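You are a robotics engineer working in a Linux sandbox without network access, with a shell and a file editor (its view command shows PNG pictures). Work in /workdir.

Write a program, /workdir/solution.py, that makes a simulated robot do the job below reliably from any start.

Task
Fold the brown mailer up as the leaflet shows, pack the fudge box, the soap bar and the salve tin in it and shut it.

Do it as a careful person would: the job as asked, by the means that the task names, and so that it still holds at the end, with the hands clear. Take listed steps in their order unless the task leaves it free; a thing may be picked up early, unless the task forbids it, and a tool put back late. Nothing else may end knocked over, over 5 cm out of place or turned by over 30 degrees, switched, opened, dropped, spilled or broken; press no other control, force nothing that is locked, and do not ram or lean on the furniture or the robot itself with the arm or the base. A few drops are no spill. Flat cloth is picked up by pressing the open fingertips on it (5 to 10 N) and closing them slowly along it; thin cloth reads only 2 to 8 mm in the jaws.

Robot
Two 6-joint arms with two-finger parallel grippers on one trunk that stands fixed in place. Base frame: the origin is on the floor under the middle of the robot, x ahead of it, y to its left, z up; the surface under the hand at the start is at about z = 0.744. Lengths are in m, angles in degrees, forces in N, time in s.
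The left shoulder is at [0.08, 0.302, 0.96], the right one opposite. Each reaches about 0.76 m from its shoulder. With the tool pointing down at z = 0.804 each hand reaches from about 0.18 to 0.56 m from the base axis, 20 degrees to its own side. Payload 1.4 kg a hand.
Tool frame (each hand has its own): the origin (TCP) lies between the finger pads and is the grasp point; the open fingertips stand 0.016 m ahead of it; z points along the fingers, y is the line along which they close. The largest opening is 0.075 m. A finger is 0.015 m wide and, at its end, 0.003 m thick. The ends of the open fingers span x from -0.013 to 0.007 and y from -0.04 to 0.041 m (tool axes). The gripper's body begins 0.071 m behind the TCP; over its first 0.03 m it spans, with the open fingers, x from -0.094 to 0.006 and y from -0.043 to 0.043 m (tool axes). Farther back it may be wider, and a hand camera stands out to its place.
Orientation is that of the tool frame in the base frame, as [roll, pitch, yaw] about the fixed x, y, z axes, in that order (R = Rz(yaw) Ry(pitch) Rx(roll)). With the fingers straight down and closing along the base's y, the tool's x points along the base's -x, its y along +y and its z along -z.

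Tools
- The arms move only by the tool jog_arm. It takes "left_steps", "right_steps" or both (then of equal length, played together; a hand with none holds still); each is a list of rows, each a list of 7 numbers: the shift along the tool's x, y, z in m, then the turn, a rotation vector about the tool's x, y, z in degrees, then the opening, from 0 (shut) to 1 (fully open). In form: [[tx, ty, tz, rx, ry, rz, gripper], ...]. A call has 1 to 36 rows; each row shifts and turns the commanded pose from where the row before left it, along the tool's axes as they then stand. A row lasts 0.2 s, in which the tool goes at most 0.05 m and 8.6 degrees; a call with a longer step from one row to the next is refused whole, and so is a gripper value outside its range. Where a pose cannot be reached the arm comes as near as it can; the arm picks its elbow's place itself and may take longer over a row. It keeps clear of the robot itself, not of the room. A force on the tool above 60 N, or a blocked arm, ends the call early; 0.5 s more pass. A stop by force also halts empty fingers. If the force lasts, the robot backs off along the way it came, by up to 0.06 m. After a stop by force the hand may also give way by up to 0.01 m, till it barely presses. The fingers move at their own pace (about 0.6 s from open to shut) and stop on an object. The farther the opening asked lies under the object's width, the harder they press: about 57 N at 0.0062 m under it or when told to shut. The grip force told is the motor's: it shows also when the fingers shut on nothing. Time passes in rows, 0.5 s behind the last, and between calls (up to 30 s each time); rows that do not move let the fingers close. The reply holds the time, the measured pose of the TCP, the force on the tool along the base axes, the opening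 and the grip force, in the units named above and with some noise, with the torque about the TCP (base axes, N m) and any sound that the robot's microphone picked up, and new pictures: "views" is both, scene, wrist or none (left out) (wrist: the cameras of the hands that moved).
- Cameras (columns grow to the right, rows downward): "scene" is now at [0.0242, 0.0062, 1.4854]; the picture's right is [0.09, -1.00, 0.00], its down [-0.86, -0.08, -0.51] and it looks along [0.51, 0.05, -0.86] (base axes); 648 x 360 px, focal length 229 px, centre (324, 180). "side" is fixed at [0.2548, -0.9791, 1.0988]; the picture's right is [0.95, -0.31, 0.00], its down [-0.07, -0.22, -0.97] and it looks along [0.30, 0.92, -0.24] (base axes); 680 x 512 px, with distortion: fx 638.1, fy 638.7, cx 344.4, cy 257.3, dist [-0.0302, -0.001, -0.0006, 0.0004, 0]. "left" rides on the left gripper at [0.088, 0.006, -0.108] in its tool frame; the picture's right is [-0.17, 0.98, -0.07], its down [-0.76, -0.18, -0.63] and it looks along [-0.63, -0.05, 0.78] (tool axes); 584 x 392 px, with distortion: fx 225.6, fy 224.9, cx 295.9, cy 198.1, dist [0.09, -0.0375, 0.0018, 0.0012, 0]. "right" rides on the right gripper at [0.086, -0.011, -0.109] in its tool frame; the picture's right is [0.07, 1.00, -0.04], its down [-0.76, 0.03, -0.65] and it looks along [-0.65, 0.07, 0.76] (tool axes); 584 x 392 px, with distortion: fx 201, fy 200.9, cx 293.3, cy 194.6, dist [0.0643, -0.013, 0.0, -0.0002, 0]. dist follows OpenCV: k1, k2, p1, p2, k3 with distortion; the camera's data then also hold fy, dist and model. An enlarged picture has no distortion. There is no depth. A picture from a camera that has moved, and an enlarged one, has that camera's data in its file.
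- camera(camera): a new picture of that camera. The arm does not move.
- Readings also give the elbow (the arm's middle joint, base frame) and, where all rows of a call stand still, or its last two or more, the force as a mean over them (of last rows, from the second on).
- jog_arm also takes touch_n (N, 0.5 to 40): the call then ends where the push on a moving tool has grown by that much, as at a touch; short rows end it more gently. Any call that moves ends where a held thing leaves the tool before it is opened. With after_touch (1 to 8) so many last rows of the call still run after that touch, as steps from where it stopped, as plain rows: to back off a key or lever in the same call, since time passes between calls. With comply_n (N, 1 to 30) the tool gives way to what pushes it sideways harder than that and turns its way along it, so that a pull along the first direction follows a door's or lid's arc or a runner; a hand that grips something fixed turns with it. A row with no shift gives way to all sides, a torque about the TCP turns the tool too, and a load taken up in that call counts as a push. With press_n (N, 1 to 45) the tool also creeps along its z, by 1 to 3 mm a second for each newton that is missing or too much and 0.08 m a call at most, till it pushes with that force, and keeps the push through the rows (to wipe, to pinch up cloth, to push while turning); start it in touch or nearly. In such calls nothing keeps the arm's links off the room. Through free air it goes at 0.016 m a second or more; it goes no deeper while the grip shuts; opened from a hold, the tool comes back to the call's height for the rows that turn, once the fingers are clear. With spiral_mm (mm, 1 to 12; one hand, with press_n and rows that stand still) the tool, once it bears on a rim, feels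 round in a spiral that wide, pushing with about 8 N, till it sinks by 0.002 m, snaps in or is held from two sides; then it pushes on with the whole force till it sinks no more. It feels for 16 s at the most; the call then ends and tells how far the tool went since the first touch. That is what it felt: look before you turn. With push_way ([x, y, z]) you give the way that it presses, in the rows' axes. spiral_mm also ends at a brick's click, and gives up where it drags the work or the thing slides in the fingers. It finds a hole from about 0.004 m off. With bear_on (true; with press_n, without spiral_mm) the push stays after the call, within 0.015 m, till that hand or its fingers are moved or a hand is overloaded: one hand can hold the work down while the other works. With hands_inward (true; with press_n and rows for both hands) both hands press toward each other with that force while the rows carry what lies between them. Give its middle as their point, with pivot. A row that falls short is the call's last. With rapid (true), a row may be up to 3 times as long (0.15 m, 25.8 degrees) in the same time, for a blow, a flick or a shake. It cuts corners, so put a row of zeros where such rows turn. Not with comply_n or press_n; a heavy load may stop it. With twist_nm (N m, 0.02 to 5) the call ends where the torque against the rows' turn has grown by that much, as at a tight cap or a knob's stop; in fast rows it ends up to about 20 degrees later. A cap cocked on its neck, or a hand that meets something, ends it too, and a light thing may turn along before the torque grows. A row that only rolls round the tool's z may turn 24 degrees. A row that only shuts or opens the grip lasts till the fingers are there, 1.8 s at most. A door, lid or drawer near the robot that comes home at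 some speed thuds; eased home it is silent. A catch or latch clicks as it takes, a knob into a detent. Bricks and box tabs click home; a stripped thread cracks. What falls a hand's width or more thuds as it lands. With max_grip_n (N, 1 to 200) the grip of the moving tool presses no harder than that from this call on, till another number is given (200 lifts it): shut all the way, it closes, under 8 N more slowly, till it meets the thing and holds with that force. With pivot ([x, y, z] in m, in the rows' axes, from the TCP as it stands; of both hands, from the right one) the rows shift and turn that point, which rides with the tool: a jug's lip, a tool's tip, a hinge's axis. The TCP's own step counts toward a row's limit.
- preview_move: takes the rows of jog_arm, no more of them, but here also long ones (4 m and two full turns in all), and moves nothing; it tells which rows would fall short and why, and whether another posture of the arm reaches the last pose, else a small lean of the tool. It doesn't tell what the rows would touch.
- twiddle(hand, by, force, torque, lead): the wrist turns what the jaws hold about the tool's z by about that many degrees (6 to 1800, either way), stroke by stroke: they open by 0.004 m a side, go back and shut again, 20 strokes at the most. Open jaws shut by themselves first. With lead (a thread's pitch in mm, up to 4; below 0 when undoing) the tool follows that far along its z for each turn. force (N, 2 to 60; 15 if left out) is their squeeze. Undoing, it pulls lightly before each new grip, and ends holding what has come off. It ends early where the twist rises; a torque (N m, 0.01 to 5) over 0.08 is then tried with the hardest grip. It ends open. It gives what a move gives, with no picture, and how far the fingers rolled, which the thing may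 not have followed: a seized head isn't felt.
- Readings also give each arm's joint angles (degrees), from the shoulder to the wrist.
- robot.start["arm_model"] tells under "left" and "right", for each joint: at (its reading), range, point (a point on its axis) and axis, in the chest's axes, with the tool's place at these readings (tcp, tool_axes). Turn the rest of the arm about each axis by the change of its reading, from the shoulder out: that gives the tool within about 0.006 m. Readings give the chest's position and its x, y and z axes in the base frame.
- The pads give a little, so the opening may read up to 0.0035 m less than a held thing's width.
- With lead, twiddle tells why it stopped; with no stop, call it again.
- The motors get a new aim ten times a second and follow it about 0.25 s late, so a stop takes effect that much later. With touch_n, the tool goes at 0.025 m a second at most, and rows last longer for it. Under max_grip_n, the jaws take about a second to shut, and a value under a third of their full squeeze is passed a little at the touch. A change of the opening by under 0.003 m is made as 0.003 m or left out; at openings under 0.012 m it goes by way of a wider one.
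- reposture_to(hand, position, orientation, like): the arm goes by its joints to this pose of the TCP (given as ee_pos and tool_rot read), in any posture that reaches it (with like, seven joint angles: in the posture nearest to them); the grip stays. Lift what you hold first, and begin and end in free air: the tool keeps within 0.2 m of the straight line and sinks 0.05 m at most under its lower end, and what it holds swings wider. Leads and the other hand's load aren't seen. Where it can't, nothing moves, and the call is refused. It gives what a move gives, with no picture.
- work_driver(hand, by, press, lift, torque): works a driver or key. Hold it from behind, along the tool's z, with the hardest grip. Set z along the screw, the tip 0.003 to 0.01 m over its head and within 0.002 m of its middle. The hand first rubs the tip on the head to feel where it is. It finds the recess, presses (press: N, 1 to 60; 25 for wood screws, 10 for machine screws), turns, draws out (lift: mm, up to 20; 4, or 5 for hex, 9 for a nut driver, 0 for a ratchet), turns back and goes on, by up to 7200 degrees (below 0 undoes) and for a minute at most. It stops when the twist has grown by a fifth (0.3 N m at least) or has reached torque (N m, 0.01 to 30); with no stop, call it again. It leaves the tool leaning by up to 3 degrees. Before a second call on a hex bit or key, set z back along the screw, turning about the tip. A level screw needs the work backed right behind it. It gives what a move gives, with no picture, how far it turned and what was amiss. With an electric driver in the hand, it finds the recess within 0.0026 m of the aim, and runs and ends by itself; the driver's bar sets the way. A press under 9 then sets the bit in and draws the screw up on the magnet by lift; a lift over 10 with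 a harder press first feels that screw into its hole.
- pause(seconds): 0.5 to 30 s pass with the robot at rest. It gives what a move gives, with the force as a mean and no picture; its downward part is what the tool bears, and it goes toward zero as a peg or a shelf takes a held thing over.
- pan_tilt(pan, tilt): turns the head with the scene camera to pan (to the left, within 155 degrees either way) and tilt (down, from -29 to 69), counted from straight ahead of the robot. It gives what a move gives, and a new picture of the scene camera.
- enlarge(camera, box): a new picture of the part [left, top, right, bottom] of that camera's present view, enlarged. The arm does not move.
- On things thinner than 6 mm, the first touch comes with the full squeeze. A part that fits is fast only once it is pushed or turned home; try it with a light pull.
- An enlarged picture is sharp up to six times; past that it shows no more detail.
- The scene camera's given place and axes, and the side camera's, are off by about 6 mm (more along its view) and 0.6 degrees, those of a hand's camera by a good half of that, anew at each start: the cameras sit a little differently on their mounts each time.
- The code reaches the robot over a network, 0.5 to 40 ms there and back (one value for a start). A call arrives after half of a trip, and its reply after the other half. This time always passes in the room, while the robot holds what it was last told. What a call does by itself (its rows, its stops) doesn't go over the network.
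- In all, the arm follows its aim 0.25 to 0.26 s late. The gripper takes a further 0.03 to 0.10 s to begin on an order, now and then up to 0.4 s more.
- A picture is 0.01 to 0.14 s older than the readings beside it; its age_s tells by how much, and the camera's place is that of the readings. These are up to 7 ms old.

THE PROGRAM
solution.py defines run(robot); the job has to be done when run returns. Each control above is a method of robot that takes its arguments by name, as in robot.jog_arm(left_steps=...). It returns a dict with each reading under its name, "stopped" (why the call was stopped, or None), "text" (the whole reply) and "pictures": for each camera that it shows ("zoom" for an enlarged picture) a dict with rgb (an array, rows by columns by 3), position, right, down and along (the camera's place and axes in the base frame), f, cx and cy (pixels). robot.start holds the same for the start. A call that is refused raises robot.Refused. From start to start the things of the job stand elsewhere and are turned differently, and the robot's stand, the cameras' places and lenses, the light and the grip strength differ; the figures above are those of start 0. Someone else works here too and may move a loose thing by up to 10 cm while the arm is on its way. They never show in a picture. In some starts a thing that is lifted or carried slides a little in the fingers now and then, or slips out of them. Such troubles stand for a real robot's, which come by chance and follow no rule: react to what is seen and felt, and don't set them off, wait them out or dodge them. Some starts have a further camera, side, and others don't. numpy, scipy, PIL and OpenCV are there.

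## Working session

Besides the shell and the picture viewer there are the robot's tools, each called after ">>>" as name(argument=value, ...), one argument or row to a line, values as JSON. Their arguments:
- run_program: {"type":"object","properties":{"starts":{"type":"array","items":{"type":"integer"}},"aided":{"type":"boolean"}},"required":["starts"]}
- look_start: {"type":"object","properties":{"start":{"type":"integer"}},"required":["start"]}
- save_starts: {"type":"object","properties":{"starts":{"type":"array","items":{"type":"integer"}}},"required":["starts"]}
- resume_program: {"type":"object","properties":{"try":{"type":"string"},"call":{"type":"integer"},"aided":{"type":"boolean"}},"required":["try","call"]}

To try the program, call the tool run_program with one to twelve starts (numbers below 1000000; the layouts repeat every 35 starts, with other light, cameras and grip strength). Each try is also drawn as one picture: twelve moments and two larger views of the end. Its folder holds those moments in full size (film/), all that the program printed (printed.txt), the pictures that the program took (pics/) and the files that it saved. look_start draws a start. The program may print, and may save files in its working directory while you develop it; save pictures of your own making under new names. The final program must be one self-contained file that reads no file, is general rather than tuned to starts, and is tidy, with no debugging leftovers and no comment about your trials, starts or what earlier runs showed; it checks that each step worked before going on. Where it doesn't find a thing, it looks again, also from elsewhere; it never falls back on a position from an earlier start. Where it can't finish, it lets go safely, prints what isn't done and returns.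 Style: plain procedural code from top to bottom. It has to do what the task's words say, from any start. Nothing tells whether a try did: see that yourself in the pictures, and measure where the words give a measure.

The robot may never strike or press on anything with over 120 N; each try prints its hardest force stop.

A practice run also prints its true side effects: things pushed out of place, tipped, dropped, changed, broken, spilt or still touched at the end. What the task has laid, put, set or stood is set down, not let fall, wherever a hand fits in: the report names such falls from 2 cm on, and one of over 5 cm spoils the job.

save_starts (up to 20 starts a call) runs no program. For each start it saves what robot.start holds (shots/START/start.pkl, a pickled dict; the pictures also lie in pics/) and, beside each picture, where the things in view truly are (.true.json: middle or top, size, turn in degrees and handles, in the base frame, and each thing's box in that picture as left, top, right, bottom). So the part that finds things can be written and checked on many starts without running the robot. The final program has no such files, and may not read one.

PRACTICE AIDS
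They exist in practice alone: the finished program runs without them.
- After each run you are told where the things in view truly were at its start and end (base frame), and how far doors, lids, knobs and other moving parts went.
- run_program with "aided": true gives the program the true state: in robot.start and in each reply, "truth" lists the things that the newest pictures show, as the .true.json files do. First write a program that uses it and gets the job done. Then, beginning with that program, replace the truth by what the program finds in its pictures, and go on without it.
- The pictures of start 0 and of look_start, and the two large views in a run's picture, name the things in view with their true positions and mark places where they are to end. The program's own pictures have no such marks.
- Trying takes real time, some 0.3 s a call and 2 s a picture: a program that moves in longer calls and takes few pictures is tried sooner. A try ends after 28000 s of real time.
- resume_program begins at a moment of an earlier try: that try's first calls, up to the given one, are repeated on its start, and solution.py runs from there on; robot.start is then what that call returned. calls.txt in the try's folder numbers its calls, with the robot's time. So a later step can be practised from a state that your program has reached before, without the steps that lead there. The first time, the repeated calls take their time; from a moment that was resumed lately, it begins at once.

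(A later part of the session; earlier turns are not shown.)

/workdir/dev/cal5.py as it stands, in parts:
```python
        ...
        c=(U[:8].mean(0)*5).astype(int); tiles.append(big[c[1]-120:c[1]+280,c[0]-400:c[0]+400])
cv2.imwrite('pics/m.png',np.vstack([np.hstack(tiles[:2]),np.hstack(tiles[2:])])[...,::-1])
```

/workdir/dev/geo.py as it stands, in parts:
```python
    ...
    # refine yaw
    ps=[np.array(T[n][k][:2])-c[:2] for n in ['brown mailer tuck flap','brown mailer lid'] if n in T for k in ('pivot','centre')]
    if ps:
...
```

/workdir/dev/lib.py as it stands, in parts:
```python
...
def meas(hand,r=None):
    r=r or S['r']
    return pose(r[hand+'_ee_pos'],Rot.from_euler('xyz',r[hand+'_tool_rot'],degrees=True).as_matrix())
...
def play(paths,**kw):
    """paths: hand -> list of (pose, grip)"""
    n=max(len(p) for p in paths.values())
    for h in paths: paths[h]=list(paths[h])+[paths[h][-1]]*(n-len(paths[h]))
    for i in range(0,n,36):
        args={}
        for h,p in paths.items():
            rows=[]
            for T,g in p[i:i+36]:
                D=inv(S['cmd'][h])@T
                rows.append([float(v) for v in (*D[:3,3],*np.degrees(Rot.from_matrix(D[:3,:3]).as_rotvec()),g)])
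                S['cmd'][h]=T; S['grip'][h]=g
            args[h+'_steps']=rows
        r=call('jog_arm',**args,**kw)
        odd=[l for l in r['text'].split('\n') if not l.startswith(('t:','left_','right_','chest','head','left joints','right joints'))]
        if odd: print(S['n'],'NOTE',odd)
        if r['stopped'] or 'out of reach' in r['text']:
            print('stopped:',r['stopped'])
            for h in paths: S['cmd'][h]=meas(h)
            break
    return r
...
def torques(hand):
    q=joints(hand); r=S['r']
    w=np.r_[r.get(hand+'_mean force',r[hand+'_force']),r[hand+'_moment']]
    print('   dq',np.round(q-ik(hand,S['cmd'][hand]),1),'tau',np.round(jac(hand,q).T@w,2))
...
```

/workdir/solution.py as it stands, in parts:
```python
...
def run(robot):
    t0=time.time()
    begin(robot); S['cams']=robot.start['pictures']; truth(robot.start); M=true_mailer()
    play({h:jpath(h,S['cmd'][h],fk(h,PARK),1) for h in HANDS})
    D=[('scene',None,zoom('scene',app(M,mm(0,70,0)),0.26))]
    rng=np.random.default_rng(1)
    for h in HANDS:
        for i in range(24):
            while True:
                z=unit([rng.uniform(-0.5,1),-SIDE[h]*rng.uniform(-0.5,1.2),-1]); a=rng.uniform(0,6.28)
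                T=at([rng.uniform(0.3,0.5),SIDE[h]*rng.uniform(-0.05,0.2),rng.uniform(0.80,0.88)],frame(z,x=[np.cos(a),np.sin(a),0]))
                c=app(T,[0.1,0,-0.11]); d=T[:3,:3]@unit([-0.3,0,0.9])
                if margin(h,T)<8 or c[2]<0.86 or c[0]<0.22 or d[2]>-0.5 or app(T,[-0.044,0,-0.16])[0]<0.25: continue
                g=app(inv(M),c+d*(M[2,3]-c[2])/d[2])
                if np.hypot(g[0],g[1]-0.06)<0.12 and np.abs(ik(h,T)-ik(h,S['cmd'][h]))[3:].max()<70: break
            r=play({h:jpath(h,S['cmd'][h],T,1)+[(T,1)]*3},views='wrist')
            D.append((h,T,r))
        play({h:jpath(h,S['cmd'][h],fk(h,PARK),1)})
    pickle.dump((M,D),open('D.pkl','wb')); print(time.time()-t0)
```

```bash
cd /workdir && mkdir -p src && cat > src/a_base.py <<'EOF'
"""Fold the brown mailer, pack the fudge box, the soap bar and the salve tin in it, and shut it.

Poses are 4 x 4 matrices in metres. Places on the mailer are given in millimetres in its own frame: the origin
lies on the table under the middle of its floor, y points to the lid and z up.
"""
import cv2
import numpy as np
from scipy.optimize import least_squares
from scipy.spatial.transform import Rotation

X, Y, Z = np.eye(3)
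HANDS = ('left', 'right')
SIDE = {'left': 1.0, 'right': -1.0}
OTHER = {'left': 'right', 'right': 'left'}
state = {}


# ---------------------------------------------------------------- geometry

def mm(*values):
    return np.array(values, float) / 1000


def unit(v):
    v = np.asarray(v, float)
    return v / np.linalg.norm(v, axis=-1, keepdims=True)


def sin(degrees):
    return np.sin(np.radians(degrees))


def cos(degrees):
    return np.cos(np.radians(degrees))


def wrap(degrees):
    return (degrees + 180) % 360 - 180


def heading(v):
    return np.degrees(np.arctan2(v[1], v[0]))


def turn(axis, degrees):
    return cv2.Rodrigues(unit(axis) * np.radians(degrees))[0]


def pose(place=(0, 0, 0), axes=np.eye(3)):
    T = np.eye(4)
    T[:3, :3], T[:3, 3] = axes, place
    return T


def nudge(v):
    """The pose made of a shift and a rotation vector."""
    return pose(v[:3], cv2.Rodrigues(np.array(v[3:], float))[0])


def inverse(T):
    return pose(-T[:3, :3].T @ T[:3, 3], T[:3, :3].T)


def carry(T, points):
    return np.asarray(points, float) @ T[:3, :3].T + T[:3, 3]


def about(point, axis, degrees):
    R = turn(axis, degrees)
    return pose(point - R @ point, R)


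def axes(z, x=None, y=None):
    """Axes with the given z, and x or y as near as may be to the given one."""
    z = unit(z)
    x = np.cross(y, z) if x is None else np.asarray(x, float)
    x = unit(x - z * (z @ x))
    return np.c_[x, np.cross(z, x), z]


def offset(A, B):
    """The shift and the rotation vector that lead from pose A to pose B."""
    return B[:3, 3] - A[:3, 3], Rotation.from_matrix(B[:3, :3] @ A[:3, :3].T).as_rotvec()


def between(A, B, share):
    shift, spin = offset(A, B)
    return pose(A[:3, 3] + share * shift, cv2.Rodrigues(share * spin)[0] @ A[:3, :3])


def require(condition, trouble):
    if not condition:
        raise RuntimeError(trouble)


# ---------------------------------------------------------------- the arms

LOWEST = np.array([-148, -88, 20, -88, 2, -118.0])
HIGHEST = np.array([173, 118, 175, 88, 178, 118.0])
STIFFNESS = np.array([80, 80, 80, 10, 10, 10.0])    # of the joints' servos, N m / rad
FLEX = 0.08                                         # what the links give, as a share of what the servos give
STICTION = np.array([0.2, 0.4, 0.3, 0.27, 0.23, 0.24])
TIP = mm(-3, 0, 16)
HAND_CORNERS = mm(*[(x, s * y, z) for s in (-1, 1) for x, y, z in (
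    (-10, 40, 16), (4, 40, 16), (-100, 45, -46), (-94, 48, -87), (6, 48, -57), (108, 25, -115), (80, 25, -92))])


def links(hand, q):
    """The frames of the six joints and of the tool."""
    s = SIDE[hand]
    T, frames = np.eye(4), []
    for place, axis, angle in (((0.06, 0.3 * s, 0.96), Z, -s * q[0]), ((0.02, 0, 0), Y, q[1]),
                               ((0, 0, 0.264), Y, q[2] - 90), ((0.245, 0, 0.06), Y, q[3] - 90),
                               ((0, 0, -0.074), X, s * (q[4] - 90)), ((0, 0, 0), Z, s * q[5]),
                               ((-0.044, 0, -0.1663), Y, 180)):
        T = T @ pose(place, turn(axis, angle))
        frames.append(T)
    return frames


def joint_angles(hand, T):
    """The joint angles of an ideal arm for a tool pose; a pose that is too far gives a straight elbow."""
    s = SIDE[hand]
    x, z = T[:3, 0], T[:3, 2]
    wrist = T[:3, 3] - 0.1663 * z - 0.044 * x - (0.06, 0.3 * s, 0.96)
    out = unit(wrist * (1, 1, 0))
    across = np.cross(Z, out)
    link = unit(z - across * (across @ z))
    end = wrist - 0.074 * link - 0.02 * out
    upper, fore = 0.264, np.hypot(0.245, 0.06)
    bend = np.arccos(np.clip((end @ end - upper ** 2 - fore ** 2) / (2 * upper * fore), -1, 1))
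    shoulder = np.arctan2(end @ out, end[2]) - np.arctan2(fore * np.sin(bend), upper + fore * np.cos(bend))
    elbow = bend + np.arctan2(0.06, 0.245)
    pitch = np.arctan2(link @ out, link[2]) - shoulder - elbow
    unrolled = np.cross(across, link)
    roll = -s * np.arctan2(np.cross(unrolled, x) @ z, unrolled @ x)
    return wrap(np.degrees([-s * np.arctan2(out[1], out[0]), shoulder, elbow, pitch,
                            np.pi / 2 + s * np.arcsin(across @ z), roll]))


def torques(hand, frames, point, force):
    """The joint torques that a force at a point on the hand makes."""
    s = SIDE[hand]
    spindles = [F[:3, :3] @ a for F, a in zip(frames, (-s * Z, Y, Y, Y, s * X, s * Z))]
    levers = [point - F[:3, 3] for F in frames[:6]]
    return (np.cross(levers, force) * spindles).sum(1)


def sag(hand, q):
    frames = links(hand, q)
    return FLEX * np.degrees(torques(hand, frames, carry(frames[5], mm(0, 0, -25)), -14 * Z) / STIFFNESS)


def true_pose(hand, q, arm):
    """Where the tool is when the joints read q, given the arm's calibration."""
    return arm['base'] @ links(hand, q + arm['zeros'] + sag(hand, q))[-1]


def true_angles(hand, T):
    return joint_angles(hand, inverse(state[hand]['base']) @ T)


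def leeway(hand, T):
    """How many degrees the joint that is nearest to its limit has left at this tool pose."""
    q = true_angles(hand, T) - state[hand]['zeros']
    return min((q - LOWEST).min(), (HIGHEST - q).min())


def read_pose(hand):
    reply = state['reply']
    return pose(reply[hand + '_ee_pos'], Rotation.from_euler('xyz', reply[hand + '_tool_rot'], True).as_matrix())


def tool_pose(hand):
    return true_pose(hand, joint_angles(hand, read_pose(hand)), state[hand])


def opening(hand):
    return state['reply'][hand + '_opening']


def tool_at(point, R, part=TIP):
    """The tool pose with axes R that puts a part of the hand on a point."""
    return pose(point - R @ part, R)


# ---------------------------------------------------------------- moving

def call(name, **arguments):
    reply = getattr(state['robot'], name)(**arguments)
    if 'left_ee_pos' in reply:
        state['reply'] = reply
    return reply


def stop(T, gap=None, force=(0, 0, 0), part=TIP):
    """A point of a path: the tool pose, the opening in mm, and the force that a part of the hand exerts there."""
    return {'pose': T, 'gap': gap, 'force': np.array(force, float), 'part': part}


def next_row(hand, aim):
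    """The jog row to an aim. It leads the soft joints by what their friction and the wanted force take."""
    arm = state[hand]
    q = true_angles(hand, aim['pose'])
    arm['lead'] = np.clip(arm['lead'] + 2 * (q - true_angles(hand, arm['aim']['pose'])), -STICTION, STICTION)
    frames = links(hand, q)
    load = torques(hand, frames, carry(frames[-1], aim['part']), aim['force'])
    q = q - arm['zeros'] - sag(hand, q) + arm['lead'] + (1 + FLEX) * np.degrees(load / STIFFNESS)
    order = links(hand, np.clip(q, LOWEST + 0.5, HIGHEST - 0.5))[-1]
    shift, spin = offset(np.eye(4), inverse(arm['order']) @ order)
    arm['order'], arm['aim'] = order, aim
    return [float(v) for v in (*shift, *np.degrees(spin), np.clip(aim['gap'] / 75, 0, 1))]


def move(paths, speed=0.2, spin=40, wait=0, **options):
    """Take one or both hands through their stops, in step. Returns False if the robot ended the move early."""
    aims = {hand: [state[hand]['aim']] for hand in paths}
    for i in range(max(len(path) for path in paths.values())):
        legs = {hand: (aims[hand][-1], path[min(i, len(path) - 1)]) for hand, path in paths.items()}
        seconds = 0.2
        for a, b in legs.values():
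            far, wide = np.linalg.norm(offset(a['pose'], b['pose']), axis=1)
            seconds = max(seconds, far / speed, np.degrees(wide) / spin, np.linalg.norm(b['force'] - a['force']) / 30)
        count = int(np.ceil(seconds / 0.2 - 0.05))
        for hand, (a, b) in legs.items():
            gap = a['gap'] if b['gap'] is None else b['gap']
            for u in np.arange(1, count + 1) / count:
                aims[hand].append(stop(between(a['pose'], b['pose'], u), a['gap'] + u * (gap - a['gap']),
                                       a['force'] + u * (b['force'] - a['force']),
                                       b['part'] if b['force'].any() else a['part']))
    aims = {hand: path[1:] + path[-1:] * round(wait / 0.2) for hand, path in aims.items()}
    for i in range(0, len(aims[next(iter(aims))]), 36):
        rows = {hand + '_steps': [next_row(hand, aim) for aim in path[i:i + 36]] for hand, path in aims.items()}
        steps = np.concatenate(list(rows.values()))
        rapid = np.linalg.norm(steps[:, :3], axis=1).max() > 0.049 or np.linalg.norm(steps[:, 3:6], axis=1).max() > 8.5
        reply = call('jog_arm', **rows, **options, **({'rapid': True} if rapid else {}))
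        if reply['stopped'] or 'out of reach' in reply['text']:
            for hand in paths:
                state[hand].update(order=read_pose(hand), aim=stop(tool_pose(hand), 1000 * opening(hand)))
            return False
    return True


def swing(hand, T, floor, gap=None, start=None):
    """Stops along the joints' direct way to a pose, raised where the hand would come below a height."""
    start = state[hand]['aim']['pose'] if start is None else start
    a, b = true_angles(hand, start), true_angles(hand, T)
    path = []
    for u in np.linspace(0, 1, 2 + int(np.abs(b - a).max() / 14))[1:-1]:
        P = state[hand]['base'] @ links(hand, a + u * (b - a))[-1]
        path.append(stop(pose(Z * max(0, floor - carry(P, HAND_CORNERS)[:, 2].min())) @ P, gap))
    return path + [stop(T, gap)]


def park():
    """Both arms swing out of the scene camera's view."""
    move({hand: swing(hand, state[hand]['base'] @ links(hand, [-65, 5, 85, 75, 90, 0])[-1], 0.9, 75)
          for hand in HANDS}, speed=0.5, spin=100)


def take_over(robot):
    state.clear()
    state.update(robot=robot, reply=robot.start)
    for hand in HANDS:
        T = read_pose(hand)
        state[hand] = {'base': np.eye(4), 'zeros': np.zeros(6), 'mount': np.eye(4), 'lead': np.zeros(6),
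                       'order': T, 'aim': stop(T, 1000 * opening(hand))}
        call('reposture_to', hand=hand, position=state['reply'][hand + '_ee_pos'],
             orientation=state['reply'][hand + '_tool_rot'], like=state['reply'][hand + '_joint angles'])
EOF
cat > dev/cal7.py <<'EOF'
import sys,pickle,time; sys.path.insert(0,'/workdir/dev')
import lib
exec(open('src/a_base.py').read())
def campose(pic): return pose(pic['position'],np.c_[pic['right'],pic['down'],pic['along']])
SP=np.r_[[.012,.008,.008],[.012]*3,[0.1,1,1,3,2,3],[.003,.003,.005],[.005]*3]
def arm_from(hand,v):
    v=v*SP; c=pose((0.06,0.3*SIDE[hand],0.96))
    return {'base':c@nudge(v[:6])@inverse(c),'zeros':v[6:12],'mount':nudge(v[12:])}
def solve(hand,rows):
    def res(v):
        arm=arm_from(hand,v); o=[v]
        for q,mount,C in rows:
            d,w=offset(true_pose(hand,q,arm),C@inverse(mount@arm['mount'])); o+=[d/0.0006,w/0.0025]
        return np.concatenate(o)
    s=least_squares(res,np.zeros(18)); return arm_from(hand,s.x),s.fun[18:].reshape(-1,6).std(0)
rng=np.random.default_rng(0)
for st in (14,26):
    M,D=pickle.load(open(f'runs/018_start{st}/E.pkl','rb'))
    for hand in HANDS:
        rows=[]
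        for h,Tc,r,pic,CM,E in D[1:]:
            if h==hand: T=lib.meas(h,r); rows.append((joint_angles(h,T),inverse(T)@campose(pic),M@inverse(CM)))
        t=time.time(); A,sd=solve(hand,rows); print(st,hand,sd,A['zeros'],A['mount'][:3,3],time.time()-t)
        for n in (8,12):
            for k in range(3):
                B,_=solve(hand,[rows[i] for i in rng.permutation(24)[:n]])
                e=np.array([offset(true_pose(hand,q,A),true_pose(hand,q,B))[0] for q,_,_ in rows])*1000
                print('  ',n,np.round(np.sqrt((e**2).mean(0)),1),np.round(abs(e).max(0),1))
EOF
python3 dev/cal7.py
```

```text
14 left [0.9703 1.3532 0.7526 0.8322 1.015  1.0511] [-0.0005  0.2257  0.6679 -0.193  -0.1243 -0.4621] [ 0.0011  0.0058 -0.0056] 0.8965656757354736
   8 [1.1 0.3 0.4] [1.6 0.6 0.9]
   8 [0.1 0.4 0.1] [0.2 0.5 0.3]
   8 [0.2 1.1 1.1] [0.3 1.6 1.4]
   12 [0.2 0.3 0.3] [0.5 0.5 0.5]
   12 [0.3 0.3 0.5] [0.9 0.6 0.9]
   12 [0.2 0.3 0.2] [0.5 0.6 0.6]
14 right [1.806  1.6867 1.2134 0.8527 0.8927 1.2675] [-0.0031 -0.2712 -0.458   5.0209 -1.6956 -4.0447] [-0.0006 -0.003   0.0019] 0.8909397125244141
   8 [0.3 0.4 1.7] [0.6 0.9 2.2]
   8 [0.3 0.4 0.3] [0.8 0.8 0.6]
   8 [0.3 0.4 0.3] [0.8 0.7 0.5]
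   12 [0.3 0.4 0.3] [0.8 0.8 0.5]
   12 [0.2 0.6 0.6] [0.5 0.9 1. ]
   12 [0.6 0.8 1. ] [0.9 1.2 1.6]
26 left [1.1483 1.1593 0.5736 0.6185 0.8941 0.9793] [ 0.0069 -0.0423  0.4208  1.1184  0.5923  2.7073] [-0.0005 -0.001   0.0004] 0.7582998275756836
   8 [0.3 0.5 0.9] [0.7 0.7 1.4]
   8 [0.7 1.2 0.6] [0.9 1.5 0.9]
   8 [0.2 0.1 0.2] [0.6 0.2 0.4]
   12 [0.2 0.3 0.8] [0.3 0.4 1. ]
   12 [0.2 0.1 0.3] [0.5 0.3 0.8]
   12 [0.1 0.1 0.3] [0.2 0.2 0.7]
26 right [1.3579 1.1756 0.5732 0.7174 0.7483 0.6931] [-0.0132  0.2026  0.095   1.2553 -1.7811 -0.8111] [ 0.0004  0.0004 -0.0047] 0.7224550247192383
   8 [0.4 0.1 0.3] [0.9 0.2 0.6]
   8 [0.2 0.5 0.3] [0.5 0.7 0.7]
   8 [0.4 0.6 1.2] [1.  1.1 1.7]
   12 [0.2 0.3 0.2] [0.4 0.5 0.3]
   12 [0.2 0.7 0.4] [0.3 0.8 0.7]
   12 [0.2 0.1 0.1] [0.6 0.2 0.3]
```

```bash
cd /workdir && cat > src/b_model.py <<'EOF'


# ---------------------------------------------------------------- the mailer

CARD = 0.003
ACROSS = {'left': -1.0, 'right': 1.0}
ALONG = {'front': -1.0, 'back': 1.0}


def cut_panels():
    """The die-cut: for each panel its parent, a point of its crease, the way it points and its outline."""
    def both(half):
        return half + [(-x, y) for x, y in half[::-1]]

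    panels = {
        'floor': (None, (0, 0), Y, both([(98.3, -59), (98.3, 59)])),
        'front wall': ('floor', (0, -59), -Y, both([(95.3, -123.6), (95.3, -59)])),
        'back wall': ('floor', (0, 59), Y, both([(95.3, 59), (95.3, 124)])),
        'lid': ('back wall', (0, 124), Y, both([(87.3, 124), (87.3, 238.6)])),
        'tuck': ('lid', (0, 238.6), Y, both([(82.5, 238.6), (82.5, 277.6), (79.6, 286.4), (72.2, 293.8), (63.4, 296.7)])),
    }
    for side, s in ACROSS.items():
        ear = [(95.3, 62.3), (146, 62.3), (150, 66.3), (150, 106), (125, 119.5), (95.3, 121.7)]
        for name, parent, crease, outline in (
                ('front ear', 'front wall', 95.3, [(x, -y) for x, y in ear[::-1]]),
                ('back ear', 'back wall', 95.3, ear),
                ('outer wall', 'floor', 98.3, [(98.3, -60.3), (163.3, -60.3), (163.3, 60.3), (98.3, 60.3)]),
                ('wall top', side + ' outer wall', 163.3, [(163.3, -56), (170.2, -56), (170.2, 56), (163.3, 56)]),
                ('inner wall', side + ' wall top', 170.2, [(170.2, -55.7), (233, -53), (233, 53), (170.2, 55.7)]),
                ('front tab', side + ' inner wall', 233, [(233, -41.5), (236, -41.5), (236, -20.5), (233, -20.5)]),
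                ('back tab', side + ' inner wall', 233, [(233, 20.5), (236, 20.5), (236, 41.5), (233, 41.5)]),
                ('wing', 'lid', 87.3, [(87.3, 126.5), (95, 128), (105, 132), (115, 139), (125, 149), (135, 162),
                                       (143, 175), (143, 211.5), (87.3, 231.3)])):
            panels[side + ' ' + name] = (parent, (s * crease, 0), s * X, [(s * x, y) for x, y in outline][::int(s)])
    return {name: {'parent': parent, 'crease': mm(*crease, 1.5), 'axis': np.cross(way, Z),
                   'outline': mm(*[(x, y, 1.5) for x, y in outline])}
            for name, (parent, crease, way, outline) in panels.items()}


PANELS = cut_panels()


def within(name, points, margin=0.0):
    """Which points of the flat blank's plane lie in a panel."""
    corners = PANELS[name]['outline']
    outward = unit(np.cross(np.roll(corners, -1, 0) - corners, Z))
    return (points @ outward.T - (corners * outward).sum(1) < margin).all(-1)


def cut_edges():
    """Points along the cut edges of the flat blank, their outward directions and their panels."""
    points, outward, owners = [], [], []
    for name, panel in PANELS.items():
        for a, b in zip(panel['outline'], np.roll(panel['outline'], -1, 0)):
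            count = int(np.linalg.norm(b - a) / 0.005)
            points += [a + (b - a) * (i + 0.5) / count for i in range(count)]
            outward += [unit(np.cross(b - a, Z))] * count
            owners += [name] * count
    points, outward, owners = np.array(points), np.array(outward), np.array(owners)
    crease = np.any([within(name, points + 0.001 * outward) for name in PANELS], 0)
    notch = np.linalg.norm(points - mm(0, -123.6, 1.5), axis=1) < 0.012
    return points[~crease & ~notch], outward[~crease & ~notch], owners[~crease & ~notch]


EDGE_POINTS, EDGE_OUTWARD, EDGE_OWNERS = cut_edges()


def panel_poses(place, folds):
    """For each panel, the pose that carries it from the flat blank to where it is now."""
    poses = {None: place}
    for name, panel in PANELS.items():
        poses[name] = poses[panel['parent']]
        if folds.get(name):
            poses[name] = poses[name] @ about(panel['crease'], panel['axis'], folds[name])
    return poses


# ---------------------------------------------------------------- seeing

def camera_pose(picture):
    return pose(picture['position'], axes(picture['along'], x=picture['right']))


def pixels(picture, camera, points):
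    seen = carry(inverse(camera), points)
    x, y = seen[..., 0] / np.maximum(seen[..., 2], 0.001), seen[..., 1] / np.maximum(seen[..., 2], 0.001)
    if picture.get('dist') is not None:
        k1, k2, p1, p2, k3 = picture['dist']
        x, y = np.clip(x, -5, 5), np.clip(y, -5, 5)
        r = np.minimum(x * x + y * y, 3)
        k = 1 + r * (k1 + r * (k2 + r * k3))
        x, y = x * k + 2 * p1 * x * y + p2 * (r + 2 * x * x), y * k + p1 * (r + 2 * y * y) + 2 * p2 * x * y
    return np.stack([picture['f'] * x + picture['cx'], picture.get('fy', picture['f']) * y + picture['cy']], -1)


def colours_at(picture, places):
    return cv2.remap(picture['rgb'].astype(np.float32), places.astype(np.float32), None, cv2.INTER_LINEAR)


def warmth(rgb):
    """Above 0 on the brown card, below 0 on the blue table."""
    return (rgb[..., 0] - rgb[..., 2]) / (rgb[..., 0] + rgb[..., 2] + 10)


def table_grid(cell):
    x, y = np.meshgrid(np.arange(0, 1.1, cell), np.arange(-0.9, 0.9, cell), indexing='ij')
    return np.stack([x, y, np.full(x.shape, state['table'])], -1)


def scene_picture():
    state['scene'] = call('camera', camera='scene')['pictures']['scene']
    return state['scene'], camera_pose(state['scene']) @ state['head']


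def close_up(point, radius):
    """An enlarged scene picture of the ball round a point, and its camera's true pose."""
    scene = state['scene']
    camera = camera_pose(scene) @ state['head']
    size = np.array(scene['rgb'].shape[1::-1])
    half = size * np.clip(scene['f'] * radius / carry(inverse(camera), point)[2] / size[1], 1 / 12, 1 / 2)
    middle = np.clip(pixels(scene, camera, point), half, size - half)
    box = [int(round(v)) for v in (*(middle - half), *(middle + half))]
    picture = call('enlarge', camera='scene', box=box)['pictures']['zoom']
    return picture, camera @ inverse(camera_pose(scene)) @ camera_pose(picture)


def spot_blank(picture, camera):
    """The flat blank's rough pose, by sliding its shape over a view from above; None if it isn't there."""
    grid = table_grid(0.005)
    view = np.clip(warmth(colours_at(picture, pixels(picture, camera, grid))), -0.15, 0.2)
    x, y = np.meshgrid(np.arange(-56, 57) * 0.005, np.arange(-56, 57) * 0.005, indexing='ij')
    flat = np.stack([x, y + 0.06, 0 * x], -1)
    shape = np.any([within(name, flat, 0.001) for name in PANELS], 0).astype(np.float32)
    rim = shape - 0.7 * cv2.erode(shape, np.ones((11, 11)))
    ring = cv2.dilate(shape, np.ones((11, 11))) - shape
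    best, found = 0.15, None
    for yaw in range(0, 360, 3):
        stencil = cv2.warpAffine(rim / rim.sum() - ring / ring.sum(), cv2.getRotationMatrix2D((56, 56), yaw, 1), x.shape)
        score = cv2.filter2D(view, -1, stencil, borderType=cv2.BORDER_CONSTANT)
        if score.max() > best:
            best = score.max()
            found = pose(grid[np.unravel_index(score.argmax(), score.shape)], turn(Z, yaw)) @ pose(mm(0, -60, 0))
    return found


def blank_outline(picture, camera, place, reach):
    """Points of the flat blank's outline, the way across it in the picture, and where card meets table there."""
    free = ~np.any([within(name, EDGE_POINTS + 0.008 * EDGE_OUTWARD) for name in PANELS], 0)
    points, outward = EDGE_POINTS[free], EDGE_OUTWARD[free]
    camera = inverse(place) @ camera
    points[:, 2] = np.where(((camera[:3, 3] - points) * outward).sum(1) > 0, 0, CARD)
    start = pixels(picture, camera, points)
    across = unit(pixels(picture, camera, points + 0.001 * np.cross(Z, outward)) - start + 1e-9) @ [[0, 1], [-1, 0]]
    steps = np.arange(-reach - 4, reach + 4.1, 0.5)
    rgb = colours_at(picture, start[:, None] + steps[:, None] * across[:, None])
    means = np.lib.stride_tricks.sliding_window_view(warmth(rgb), 8, 1).mean(2)
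    inner, outer = means[:, :-8], means[:, 8:]
    score = np.where((inner > 0.08) & (outer < -0.04), inner - outer, 0)
    good = (score.max(1) > 0) & (unit(points - camera[:3, 3]) @ camera[:3, 2] > cos(54))
    first = score.argmax(1)
    ramp = np.take_along_axis(rgb[..., 0] - rgb[..., 2], first[:, None] + np.arange(16), 1)
    high, low = ramp[:, :3].mean(1, keepdims=True), ramp[:, -3:].mean(1, keepdims=True)
    shift = steps[first + 3] - 0.25 + 0.5 * np.clip((ramp[:, 3:-3] - low) / np.maximum(high - low, 1), 0, 1).sum(1)
    return points[good], across[good], (start + shift[:, None] * across)[good]


def fit_outline(picture, poses, count, reaches):
    """Fit the numbers from which poses() makes the camera's and the flat blank's pose; None if they won't fit."""
    values = np.zeros(count)
    for reach in reaches:
        points, across, found = blank_outline(picture, *poses(values), reach)
        if len(points) < 50:
            return None

        def misses(v):
            camera, place = poses(v)
            return np.r_[((pixels(picture, camera, carry(place, points)) - found) * across).sum(1), 5 * v]

        fit = least_squares(misses, values, loss='soft_l1', f_scale=max(0.4, reach / 10), x_scale=0.02)
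        values = fit.x
    return poses(values) if np.median(np.abs(fit.fun)) < 0.6 else None


def locate_blank():
    """Find the flat blank with the scene camera."""
    for _ in range(3):
        rough = spot_blank(*scene_picture())
        if rough is not None:
            picture, camera = close_up(carry(rough, mm(0, 60, 0)), 0.26)
            fit = fit_outline(picture, lambda v: (camera, rough @ nudge([v[0], v[1], 0, 0, 0, v[2]])), 3, (14, 6, 3))
            if fit is not None:
                state['mailer'] = fit[1]
                return
    require(False, 'the flat mailer cannot be found')


def survey():
    """Find the blank, and from its known shape the table's height and how the scene camera truly sits."""
    state.update(table=0.744, head=np.eye(4), folds={})
    for pan in (0, 20, -20):
        state['scene'] = call('pan_tilt', pan=pan, tilt=60)['pictures']['scene']
        rough = spot_blank(state['scene'], camera_pose(state['scene']))
        if rough is None:
            continue
        picture, told = close_up(carry(rough, mm(0, 60, 0)), 0.26)
        fit = fit_outline(picture, lambda v: (told, rough @ nudge(v)), 6, (16, 8, 3, 3))
        if fit is not None:
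            level = pose(fit[1][:3, 3], axes(Z, x=fit[1][:3, 0]))
            head = camera_pose(state['scene'])
            state.update(mailer=level, table=level[2, 3], head=inverse(head) @ level @ inverse(fit[1]) @ head)
            return
    require(False, 'the flat mailer cannot be found')


# ---------------------------------------------------------------- calibrating the arms on the flat blank

def viewpoints(hand, count):
    """Tool poses that show the blank to the hand camera and differ as much as may be, in a short round."""
    random, poses = np.random.default_rng(0), []
    middle = carry(state['mailer'], mm(0, 60, 0))
    for _ in range(1500):
        pointing = (random.uniform(-0.5, 1.2), -SIDE[hand] * random.uniform(-0.5, 1.4), -1)
        spot = (random.uniform(0.3, 0.52), SIDE[hand] * random.uniform(-0.08, 0.24), 0)
        T = tool_at(spot, axes(pointing, x=(*random.normal(size=2), 0)))
        T[2, 3] += state['table'] + random.uniform(0.08, 0.14) - carry(T, HAND_CORNERS)[:, 2].min()
        lens, sight = carry(T, mm(90, 0, -110)), T[:3, :3] @ unit((-0.35, 0, 0.9))
        if min(lens[0], carry(T, mm(-44, 0, -160))[0]) > 0.24 and sight[2] < -0.55 and leeway(hand, T) > 8:
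            poses.append((np.linalg.norm(lens + sight * (middle[2] - lens[2]) / sight[2] - middle), T))
    poses = [T for _, T in sorted(poses, key=lambda entry: entry[0])[:100]]
    angles = np.array([true_angles(hand, T) * (2, 2, 2, 1, 1, 0.6) for T in poses])
    apart = np.linalg.norm(angles[:, None] - angles, axis=2)
    chosen = [int(angles[:, 5].argmin())]
    while len(chosen) < count:
        chosen.append(int(apart[chosen].min(0).argmax()))
    tour = [chosen.pop(0)]
    while chosen:
        tour.append(chosen.pop(apart[tour[-1], chosen].argmin()))
    return [poses[i] for i in tour]


def fit_arm(hand, sightings):
    """The errors of an arm's base, joint zeros and camera mount that explain where its camera was seen to be."""
    spread = np.array([0.012, 0.008, 0.008] + [0.012] * 3 + [0.1, 1, 1, 3, 2, 3] + [0.003, 0.003, 0.005] + [0.005] * 3)
    foot = pose((0.06, 0.3 * SIDE[hand], 0.96))

    def arm(v):
        v = v * spread
        return {'base': foot @ nudge(v[:6]) @ inverse(foot), 'zeros': v[6:12], 'mount': nudge(v[12:])}

    def misses(v):
        guess = arm(v)
        gaps = [offset(true_pose(hand, q, guess), camera @ inverse(mount @ guess['mount']))
                for q, mount, camera in sightings]
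        return np.r_[(np.array(gaps) / [[0.0006], [0.0025]]).ravel(), v]

    fit = least_squares(misses, least_squares(misses, np.zeros(18), ftol=1e-3).x, loss='soft_l1', f_scale=2, ftol=1e-3)
    require(np.median(np.abs(fit.fun)) < 2.5, f'the {hand} arm cannot be calibrated')
    return arm(fit.x)


def hand_camera(hand):
    """The hand camera's picture in the last reply, and that camera's true pose."""
    picture = state['reply']['pictures'][hand]
    return picture, tool_pose(hand) @ inverse(read_pose(hand)) @ camera_pose(picture) @ state[hand]['mount']


def calibrate(hand):
    """Look at the blank from many sides, and learn from that where the arm truly is."""
    for _ in range(3):
        place, sightings = state['mailer'], []
        for T in viewpoints(hand, 12):
            move({hand: swing(hand, T, state['table'] + 0.08)}, speed=0.4, spin=100, wait=0.4, views='wrist')
            picture = state['reply']['pictures'][hand]
            told = camera_pose(picture)
            fit = fit_outline(picture, lambda v: (told @ nudge(v), place), 6, (45, 30, 15, 6, 3, 3))
            if fit is not None:
                sightings.append((joint_angles(hand, read_pose(hand)), inverse(read_pose(hand)) @ told, fit[0]))
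        park()
        locate_blank()
        if len(sightings) >= 7 and np.linalg.norm(offset(place, state['mailer'])[0]) < 0.002:
            state[hand].update(fit_arm(hand, sightings))
            state[hand]['aim'] = stop(true_pose(hand, joint_angles(hand, state[hand]['order']), state[hand]), 75)
            return
    require(False, f'the {hand} arm cannot be calibrated')
EOF
cat > dev/hook.py <<'EOF'
# dev harness: exec'd by the dev solution.py
import glob,pickle,time,os,traceback
for _f in sorted(glob.glob('/workdir/src/*.py')): exec(compile(open(_f).read(),_f,'exec'))
np.set_printoptions(precision=4,suppress=True,linewidth=170)
DEV={'n':0,'truth':{},'t0':time.time()}
_call=call
def short(n): return n.replace('brown mailer ','').replace('brown mailer','floor').replace('lid wing','wing').replace('tuck flap','tuck')
def call(name,**kw):
    r=_call(name,**kw); DEV['n']+=1; DEV['last']=r
    DEV['truth'].update({short(t['name']):t for t in r.get('truth') or []})
    if name in('jog_arm','pause'):
        odd=[l for l in r['text'].split('\n') if not l.startswith(('t:','left_','right_','chest','head','left joints','right joints'))]
        if odd or r['stopped']: print(DEV['n'],'NOTE',str(odd)[:230],r['stopped'])
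    return r
def true_folds(): return {k:v['now'] for k,v in DEV['truth'].items() if 'now' in v}
def abbr(d): return ' '.join(''.join(w[0] for w in k.split())+f'={v:.0f}' for k,v in d.items() if abs(v)>0.9)
def truth(tag=''):
    call('camera',camera='scene'); b=DEV['truth'].get('floor')
    print(DEV['n'],tag,f"t={state['reply']['t']:.0f}",(b['centre'],b['yaw'],b['tilt']) if b else '',abbr(true_folds()))
def where(hand,tag=''):
    a=state[hand]['aim']; T=tool_pose(hand); Mi=inverse(state['mailer']); r=state['reply']
    p=carry(Mi@T,a['part'])*1000
    print(DEV['n'],tag,hand,'at',np.round(p,1),'err',np.round(p-carry(Mi@a['pose'],a['part'])*1000,1),'F',np.round(-Mi[:3,:3]@r.get(hand+'_mean force',r[hand+'_force']),1),'gap',round(opening(hand)*1000,1),'q',np.round(true_angles(hand,T)))
def side(point=(0,0,40),radius=0.16,cam='side'):
    pic=DEV['cams'].get(cam) if cam=='side' else state['scene']
    if pic is None: return
    P=carry(state['mailer'],mm(*point)); C=camera_pose(pic); size=np.array(pic['rgb'].shape[1::-1])
    half=size*np.clip(pic['f']*radius/carry(inverse(C),P)[2]/size[1],1/12,1/2); m=np.clip(pixels(pic,C,P),half,size-half)
    return call('enlarge',camera=cam,box=[int(round(v)) for v in (*(m-half),*(m+half))])
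def save(tag):
    pickle.dump(({k:v for k,v in state.items() if k!='robot'},DEV),open(f"S_{tag}.pkl",'wb')); print('SAVED',tag,'at call',DEV['n'],f"t={state['reply']['t']:.0f} real={time.time()-DEV['t0']:.0f}")
def load(robot):
    """find the saved state that this resume starts from"""
    s=robot.start
    for f in sorted(glob.glob('/workdir/runs/*/S_*.pkl'),reverse=True):
        a,b=pickle.load(open(f,'rb')); r=a['reply']
        if abs(r['t']-s['t'])<0.3 and all(np.abs(np.array(r[h+'_ee_pos'])-s[h+'_ee_pos']).max()<0.001 for h in HANDS):
            state.clear(); state.update(a,robot=robot); DEV.update(b,t0=time.time()); print('resumed',f); return
    raise SystemExit('no saved state for t=%s'%s['t'])
def begin(robot):
    DEV['cams']=robot.start['pictures']; take_over(robot)
def mark(tag):
    call('pause',seconds=0.5); save(tag)
EOF
cat > dev/t1.py <<'EOF'
exec(open('/workdir/dev/hook.py').read())
import sys; sys.path.insert(0,'/workdir/dev'); import tr
for s in range(35):
    st=pickle.load(open(f'shots/{s}/start.pkl','rb')); pic=st['pictures']['scene']; state['table']=0.744
    t=time.time(); M=spot_blank(pic,camera_pose(pic)); T=tr.truth(s).get('brown mailer')
    if M is None: print(s,None); continue
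    fit=fit_outline(pic,lambda v:(camera_pose(pic),M@nudge([v[0],v[1],v[3],0,0,v[2]])),4,(6,3,3))
    print(s,np.round((M[:2,3]-T['centre'][:2])*1000),round(wrap(heading(M[:,0])-T['yaw'])),None if fit is None else round(wrap(heading(fit[1][:,0])-T['yaw']),1),'side' in st['pictures'],end=' | ')
print(time.time()-t)
EOF
python3 dev/t1.py
```

```text
0 [8. 3.] -1 -0.0 True | 1 [ 8. 17.] 0 0.8 True | 2 [9. 9.] 0 -0.1 True | 3 [ 4. 14.] 1 0.8 True | 4 [-1.  2.] 0 -0.6 True | 5 [-6. -2.] 0 0.2 True | 6 [-12.   7.] 0 0.3 True | 7 [1. 1.] 0 -0.2 True | 8 [-3. 13.] -1 0.1 True | 9 [-7.  0.] 1 -0.0 True | 10 [ 3. -9.] 0 0.7 True | 11 [-4.  3.] -1 -0.1 True | 12 [-12.   5.] -1 0.2 True | 13 [5. 4.] 0 -0.7 True | 14 [23.  4.] 1 0.7 True | 15 [13. -6.] -1 -0.8 True | 16 [6. 7.] 0 0.8 True | 17 [-9. -0.] -1 0.1 True | 18 [15. -2.] -1 -0.2 True | 19 [ 7. -1.] -1 -0.3 True | 20 [-15.  11.] -1 -0.4 True | 21 [ 8. -0.] -1 -0.2 True | 22 [-2. -7.] 0 -0.8 True | 23 [-4. -2.] 2 0.6 True | 24 [-12.  11.] 0 0.6 True | 25 [ 8. -4.] 0 0.8 True | 26 [-9. -4.] 1 0.4 True | 27 [16. -3.] 1 -0.1 True | 28 [-7. -1.] -2 -0.9 True | 29 [-1.  8.] 0 0.2 True | 30 [-19.  -1.] 1 0.6 True | 31 [-12. -11.] 1 -0.8 True | 32 [-5. 11.] 1 0.4 True | 33 [-0. -4.] 1 0.2 True | 34 [-9.  2.] 0 -0.1 True | 0.4043242931365967
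```

```bash
cd /workdir && cat > dev/t2.py <<'EOF'
exec(open('/workdir/dev/hook.py').read())
import sys; sys.path.insert(0,'/workdir/dev'); import tr
tiles=[]
for s in range(35):
    st=pickle.load(open(f'shots/{s}/start.pkl','rb')); pic=st['pictures']['scene']; state['table']=0.744
    g=table_grid(0.005); rgb=colours_at(pic,pixels(pic,camera_pose(pic),g))
    blue=cv2.morphologyEx(((warmth(rgb)<-0.1)&(rgb[...,2]>0.97*rgb[...,1])).astype(np.uint8),cv2.MORPH_OPEN,np.ones((5,5)))
    hull=cv2.convexHull(cv2.findNonZero(blue)); m=np.zeros_like(blue); cv2.fillConvexPoly(m,hull,1)
    room=cv2.distanceTransform(m,cv2.DIST_L2,5)*0.005
    print(s,[round(0.005*int(np.argmax(room[:,180]>d)),2) for d in (0,0.1)],end=' ')
    im=rgb.astype(np.uint8).copy(); cv2.polylines(im,[hull],True,(255,0,0)); cv2.circle(im,(180,80),2,(255,255,0),-1); cv2.circle(im,(180,80),58,(255,255,0),1)
    im=np.ascontiguousarray(im[10:200,20:-20][::-1,::-1]); cv2.putText(im,str(s),(2,14),0,0.5,(255,0,255),2); tiles.append(cv2.resize(im,None,fx=0.9,fy=0.9,interpolation=cv2.INTER_AREA))
cv2.imwrite('pics/m.png',np.vstack([np.hstack(tiles[i:i+5]) for i in range(0,35,5)])[...,::-1])
EOF
python3 dev/t2.py
```

```text
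0 [0.24, 0.34] 1 [0.29, 0.39] 2 [0.28, 0.38] 3 [0.24, 0.34] 4 [0.02, 0.12] 5 [0.14, 0.24] 6 [0.24, 0.34] 7 [0.2, 0.29] 8 [0.14, 0.24] 9 [0.23, 0.33] 10 [0.2, 0.3] 11 [0.3, 0.41] 12 [0.29, 0.39] 13 [0.24, 0.34] 14 [0.24, 0.34] 15 [0.26, 0.35] 16 [0.23, 0.33] 17 [0.03, 0.14] 18 [0.21, 0.32] 19 [0.07, 0.17] 20 [0.3, 0.41] 21 [0.17, 0.27] 22 [0.22, 0.32] 23 [0.16, 0.26] 24 [0.16, 0.26] 25 [0.21, 0.32] 26 [0.21, 0.31] 27 [0.15, 0.26] 28 [0.29, 0.39] 29 [0.24, 0.35] 30 [0.28, 0.38] 31 [0.26, 0.36] 32 [0.0, 0.1] 33 [0.01, 0.11] 34 [0.18, 0.28] 
```

View /workdir/pics/m.png

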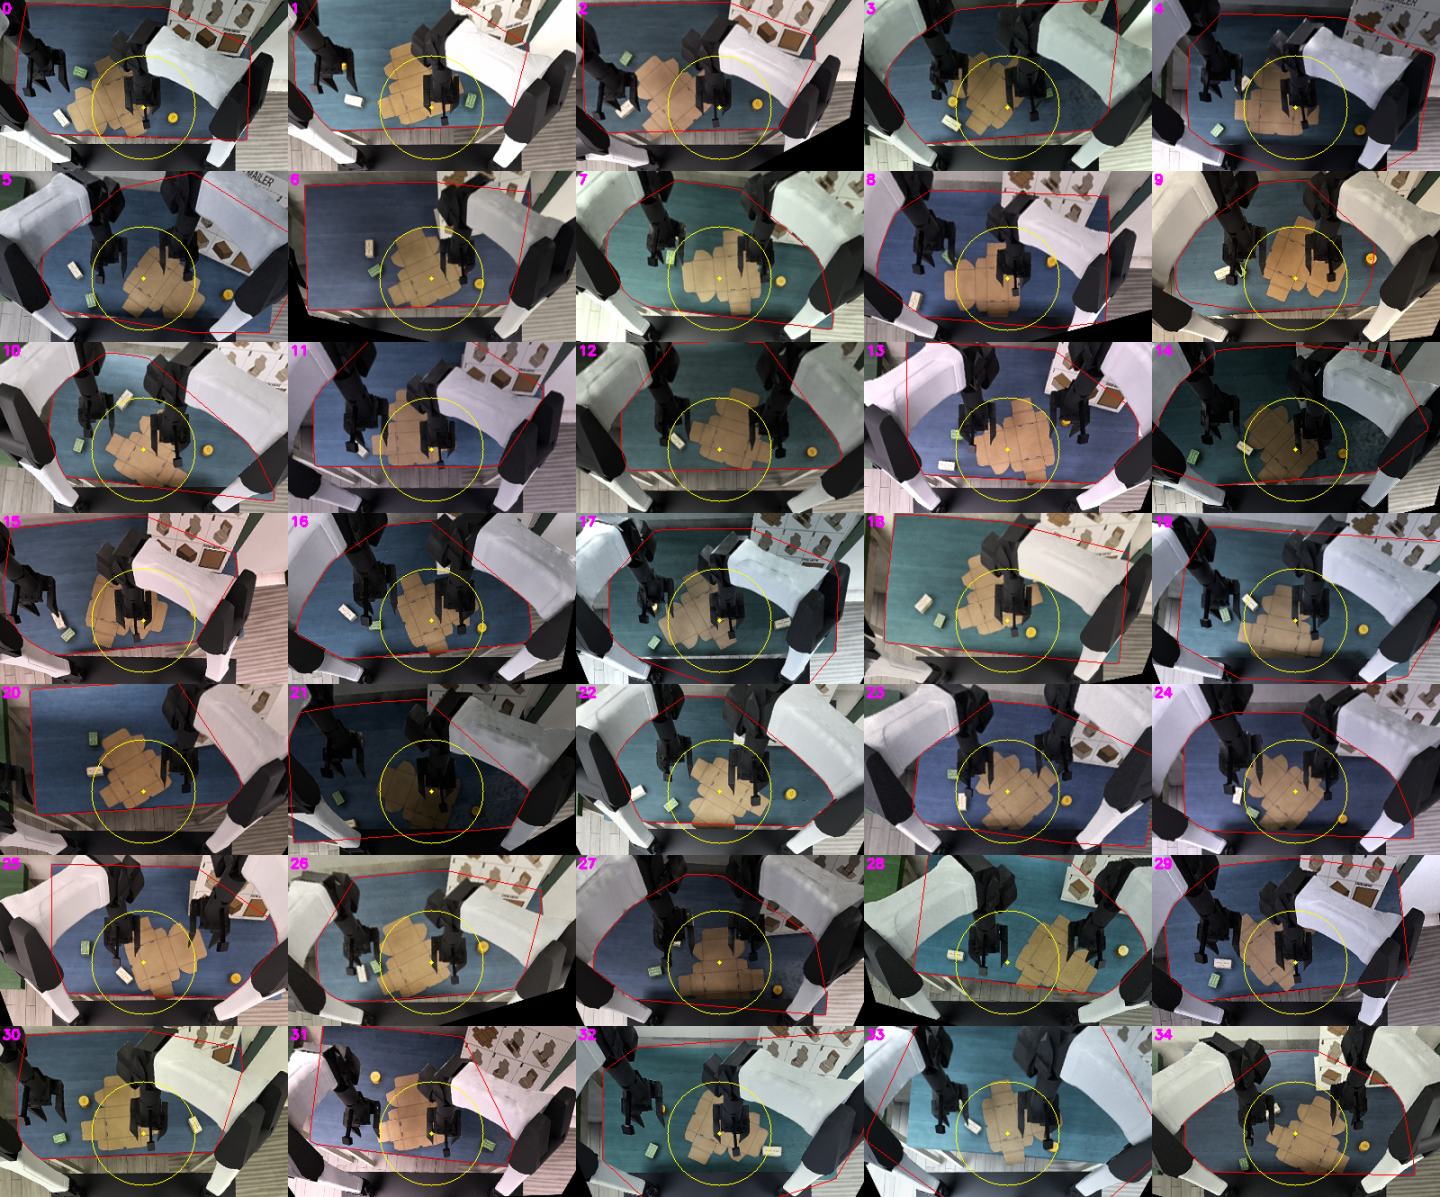

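```bash
cd /workdir && cat > src/d_lay.py <<'EOF'


# ---------------------------------------------------------------- laying the blank square before the robot

def on(x, y, z):
    """A place on the mailer, in mm, as a point in the room."""
    return carry(state['mailer'], mm(x, y, z))


def raised(T, height):
    return pose(mm(0, 0, height)) @ T


def travel(targets, floor=110, gap=None):
    """Take hands through free air to their poses, keeping so many mm over the table on the way."""
    move({hand: swing(hand, T, state['table'] + floor / 1000, gap) for hand, T in targets.items()}, speed=0.4, spin=80)


def stand_by(*hands):
    """Hands wait beside the work, out of the scene camera's view of it."""
    travel({hand: tool_at((0.36, 0.3 * SIDE[hand], state['table'] + 0.15), axes((0.2, -0.3 * SIDE[hand], -1), x=-X))
            for hand in hands})


def pressing_axes(hand, points):
    """The most upright tool axes with which the fingertips get to all these points; None if there are none."""
    out = unit((np.mean(points, 0) - (0.06, 0.3 * SIDE[hand], 0)) * (1, 1, 0))
    for tilt in (20, 30, 40, 50):
        R = axes(out * sin(tilt) - Z * cos(tilt), x=-X if tilt < 45 else SIDE[hand] * np.cross(out, Z))
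        poses = [tool_at(point, R) for point in points]
        if carry(poses[0], HAND_CORNERS[HAND_CORNERS[:, 2] < 0])[:, 2].min() > state['table'] + 0.006:
            if all(leeway(hand, raised(T, up)) > 8 for T in poses for up in (-20, 50)):
                return R
    return None


def slide_blank(spots, goal):
    """Press fingertips on spots of the blank and slide it to a pose. False if they don't reach."""
    start = state['mailer'] @ pose(mm(0, 25, 0))
    steps = [between(start, goal @ pose(mm(0, 25, 0)), u) @ inverse(start) for u in np.linspace(0, 1, 9)]
    tracks = {hand: [carry(step, spot) for step in steps] for hand, spot in spots.items()}
    tools = {hand: pressing_axes(hand, track) for hand, track in tracks.items()}
    if any(R is None for R in tools.values()):
        return False
    paths = {}
    for hand, track in tracks.items():
        poses = [tool_at(point, tools[hand]) for point in track]
        pulls = 2.5 * unit(np.gradient(track, axis=0) + 1e-9) - 7 * Z
        paths[hand] = ([stop(poses[0]), stop(poses[0], force=-7 * Z)] + [stop(T, force=F) for T, F in zip(poses, pulls)]
                       + [stop(poses[-1], force=pulls[-1])] * 2 + [stop(poses[-1]), stop(raised(poses[-1], 50))])
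    travel({hand: raised(path[0]['pose'], 50) for hand, path in paths.items()}, floor=50, gap=0)
    move(paths, speed=0.1)
    stand_by(*spots)
    return True


def lay_square():
    goal = pose((0.38, 0, state['table']), turn(Z, -90))
    for _ in range(10):
        locate_blank()
        shift, spin = offset(state['mailer'], goal)
        left = np.degrees(spin[2])
        if np.linalg.norm(shift) < 0.012 and abs(left) < 3:
            return
        stroke = left / np.ceil(abs(left) / 65 + 1e-9)
        hub = carry(goal, mm(0, 25, 0))
        spread = turn(Z, -stroke / 2) @ mm(0, 105, 0)
        if not slide_blank({hand: on(0, 25, 3) + SIDE[hand] * spread for hand in HANDS},
                           pose(hub, turn(Z, stroke) @ state['mailer'][:3, :3]) @ pose(mm(0, -25, 0))):
            hand = 'left' if on(0, 60, 0)[1] > 0 else 'right'
            require(slide_blank({hand: on(0, 60, 3)}, pose(hub - on(0, 25, 0)) @ state['mailer']), 'the mailer is out of reach')
    require(False, 'the flat mailer cannot be laid square')
EOF
cat > solution.py <<'EOF'
exec(open('/workdir/dev/hook.py').read())
_lb=locate_blank
def locate_blank():
    _lb(); M=state['mailer']; b=DEV['truth']['floor']; print(DEV['n'],'blank',M[:3,3],round(heading(M[:,0]),1),'true',b['centre'],b['yaw'],f"t={state['reply']['t']:.0f}")
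_fa=fit_arm
def fit_arm(hand,s):
    a=_fa(hand,s); e=np.array([np.concatenate(offset(true_pose(hand,q,a),c@inverse(m@a['mount']))) for q,m,c in s]); print(hand,len(s),'rms',np.round(e.std(0)*np.r_[[1000]*3,[57.3]*3],2),a['zeros'],a['mount'][:3,3]); return a
_mv=move
def move(paths,**kw):
    r=_mv(paths,**kw)
    if kw.get('views'):
        for h in paths: print('  rest err',np.round(np.concatenate(offset(state[h]['aim']['pose'],tool_pose(h)))*np.r_[[1000]*3,[57.3]*3],1))
    return r
def run(robot):
    begin(robot); park(); survey(); print(state['head'])
    for h in HANDS: calibrate(h)
    mark('cal')
    lay_square()
    mark('square')
EOF
```

```text
(no output)
```

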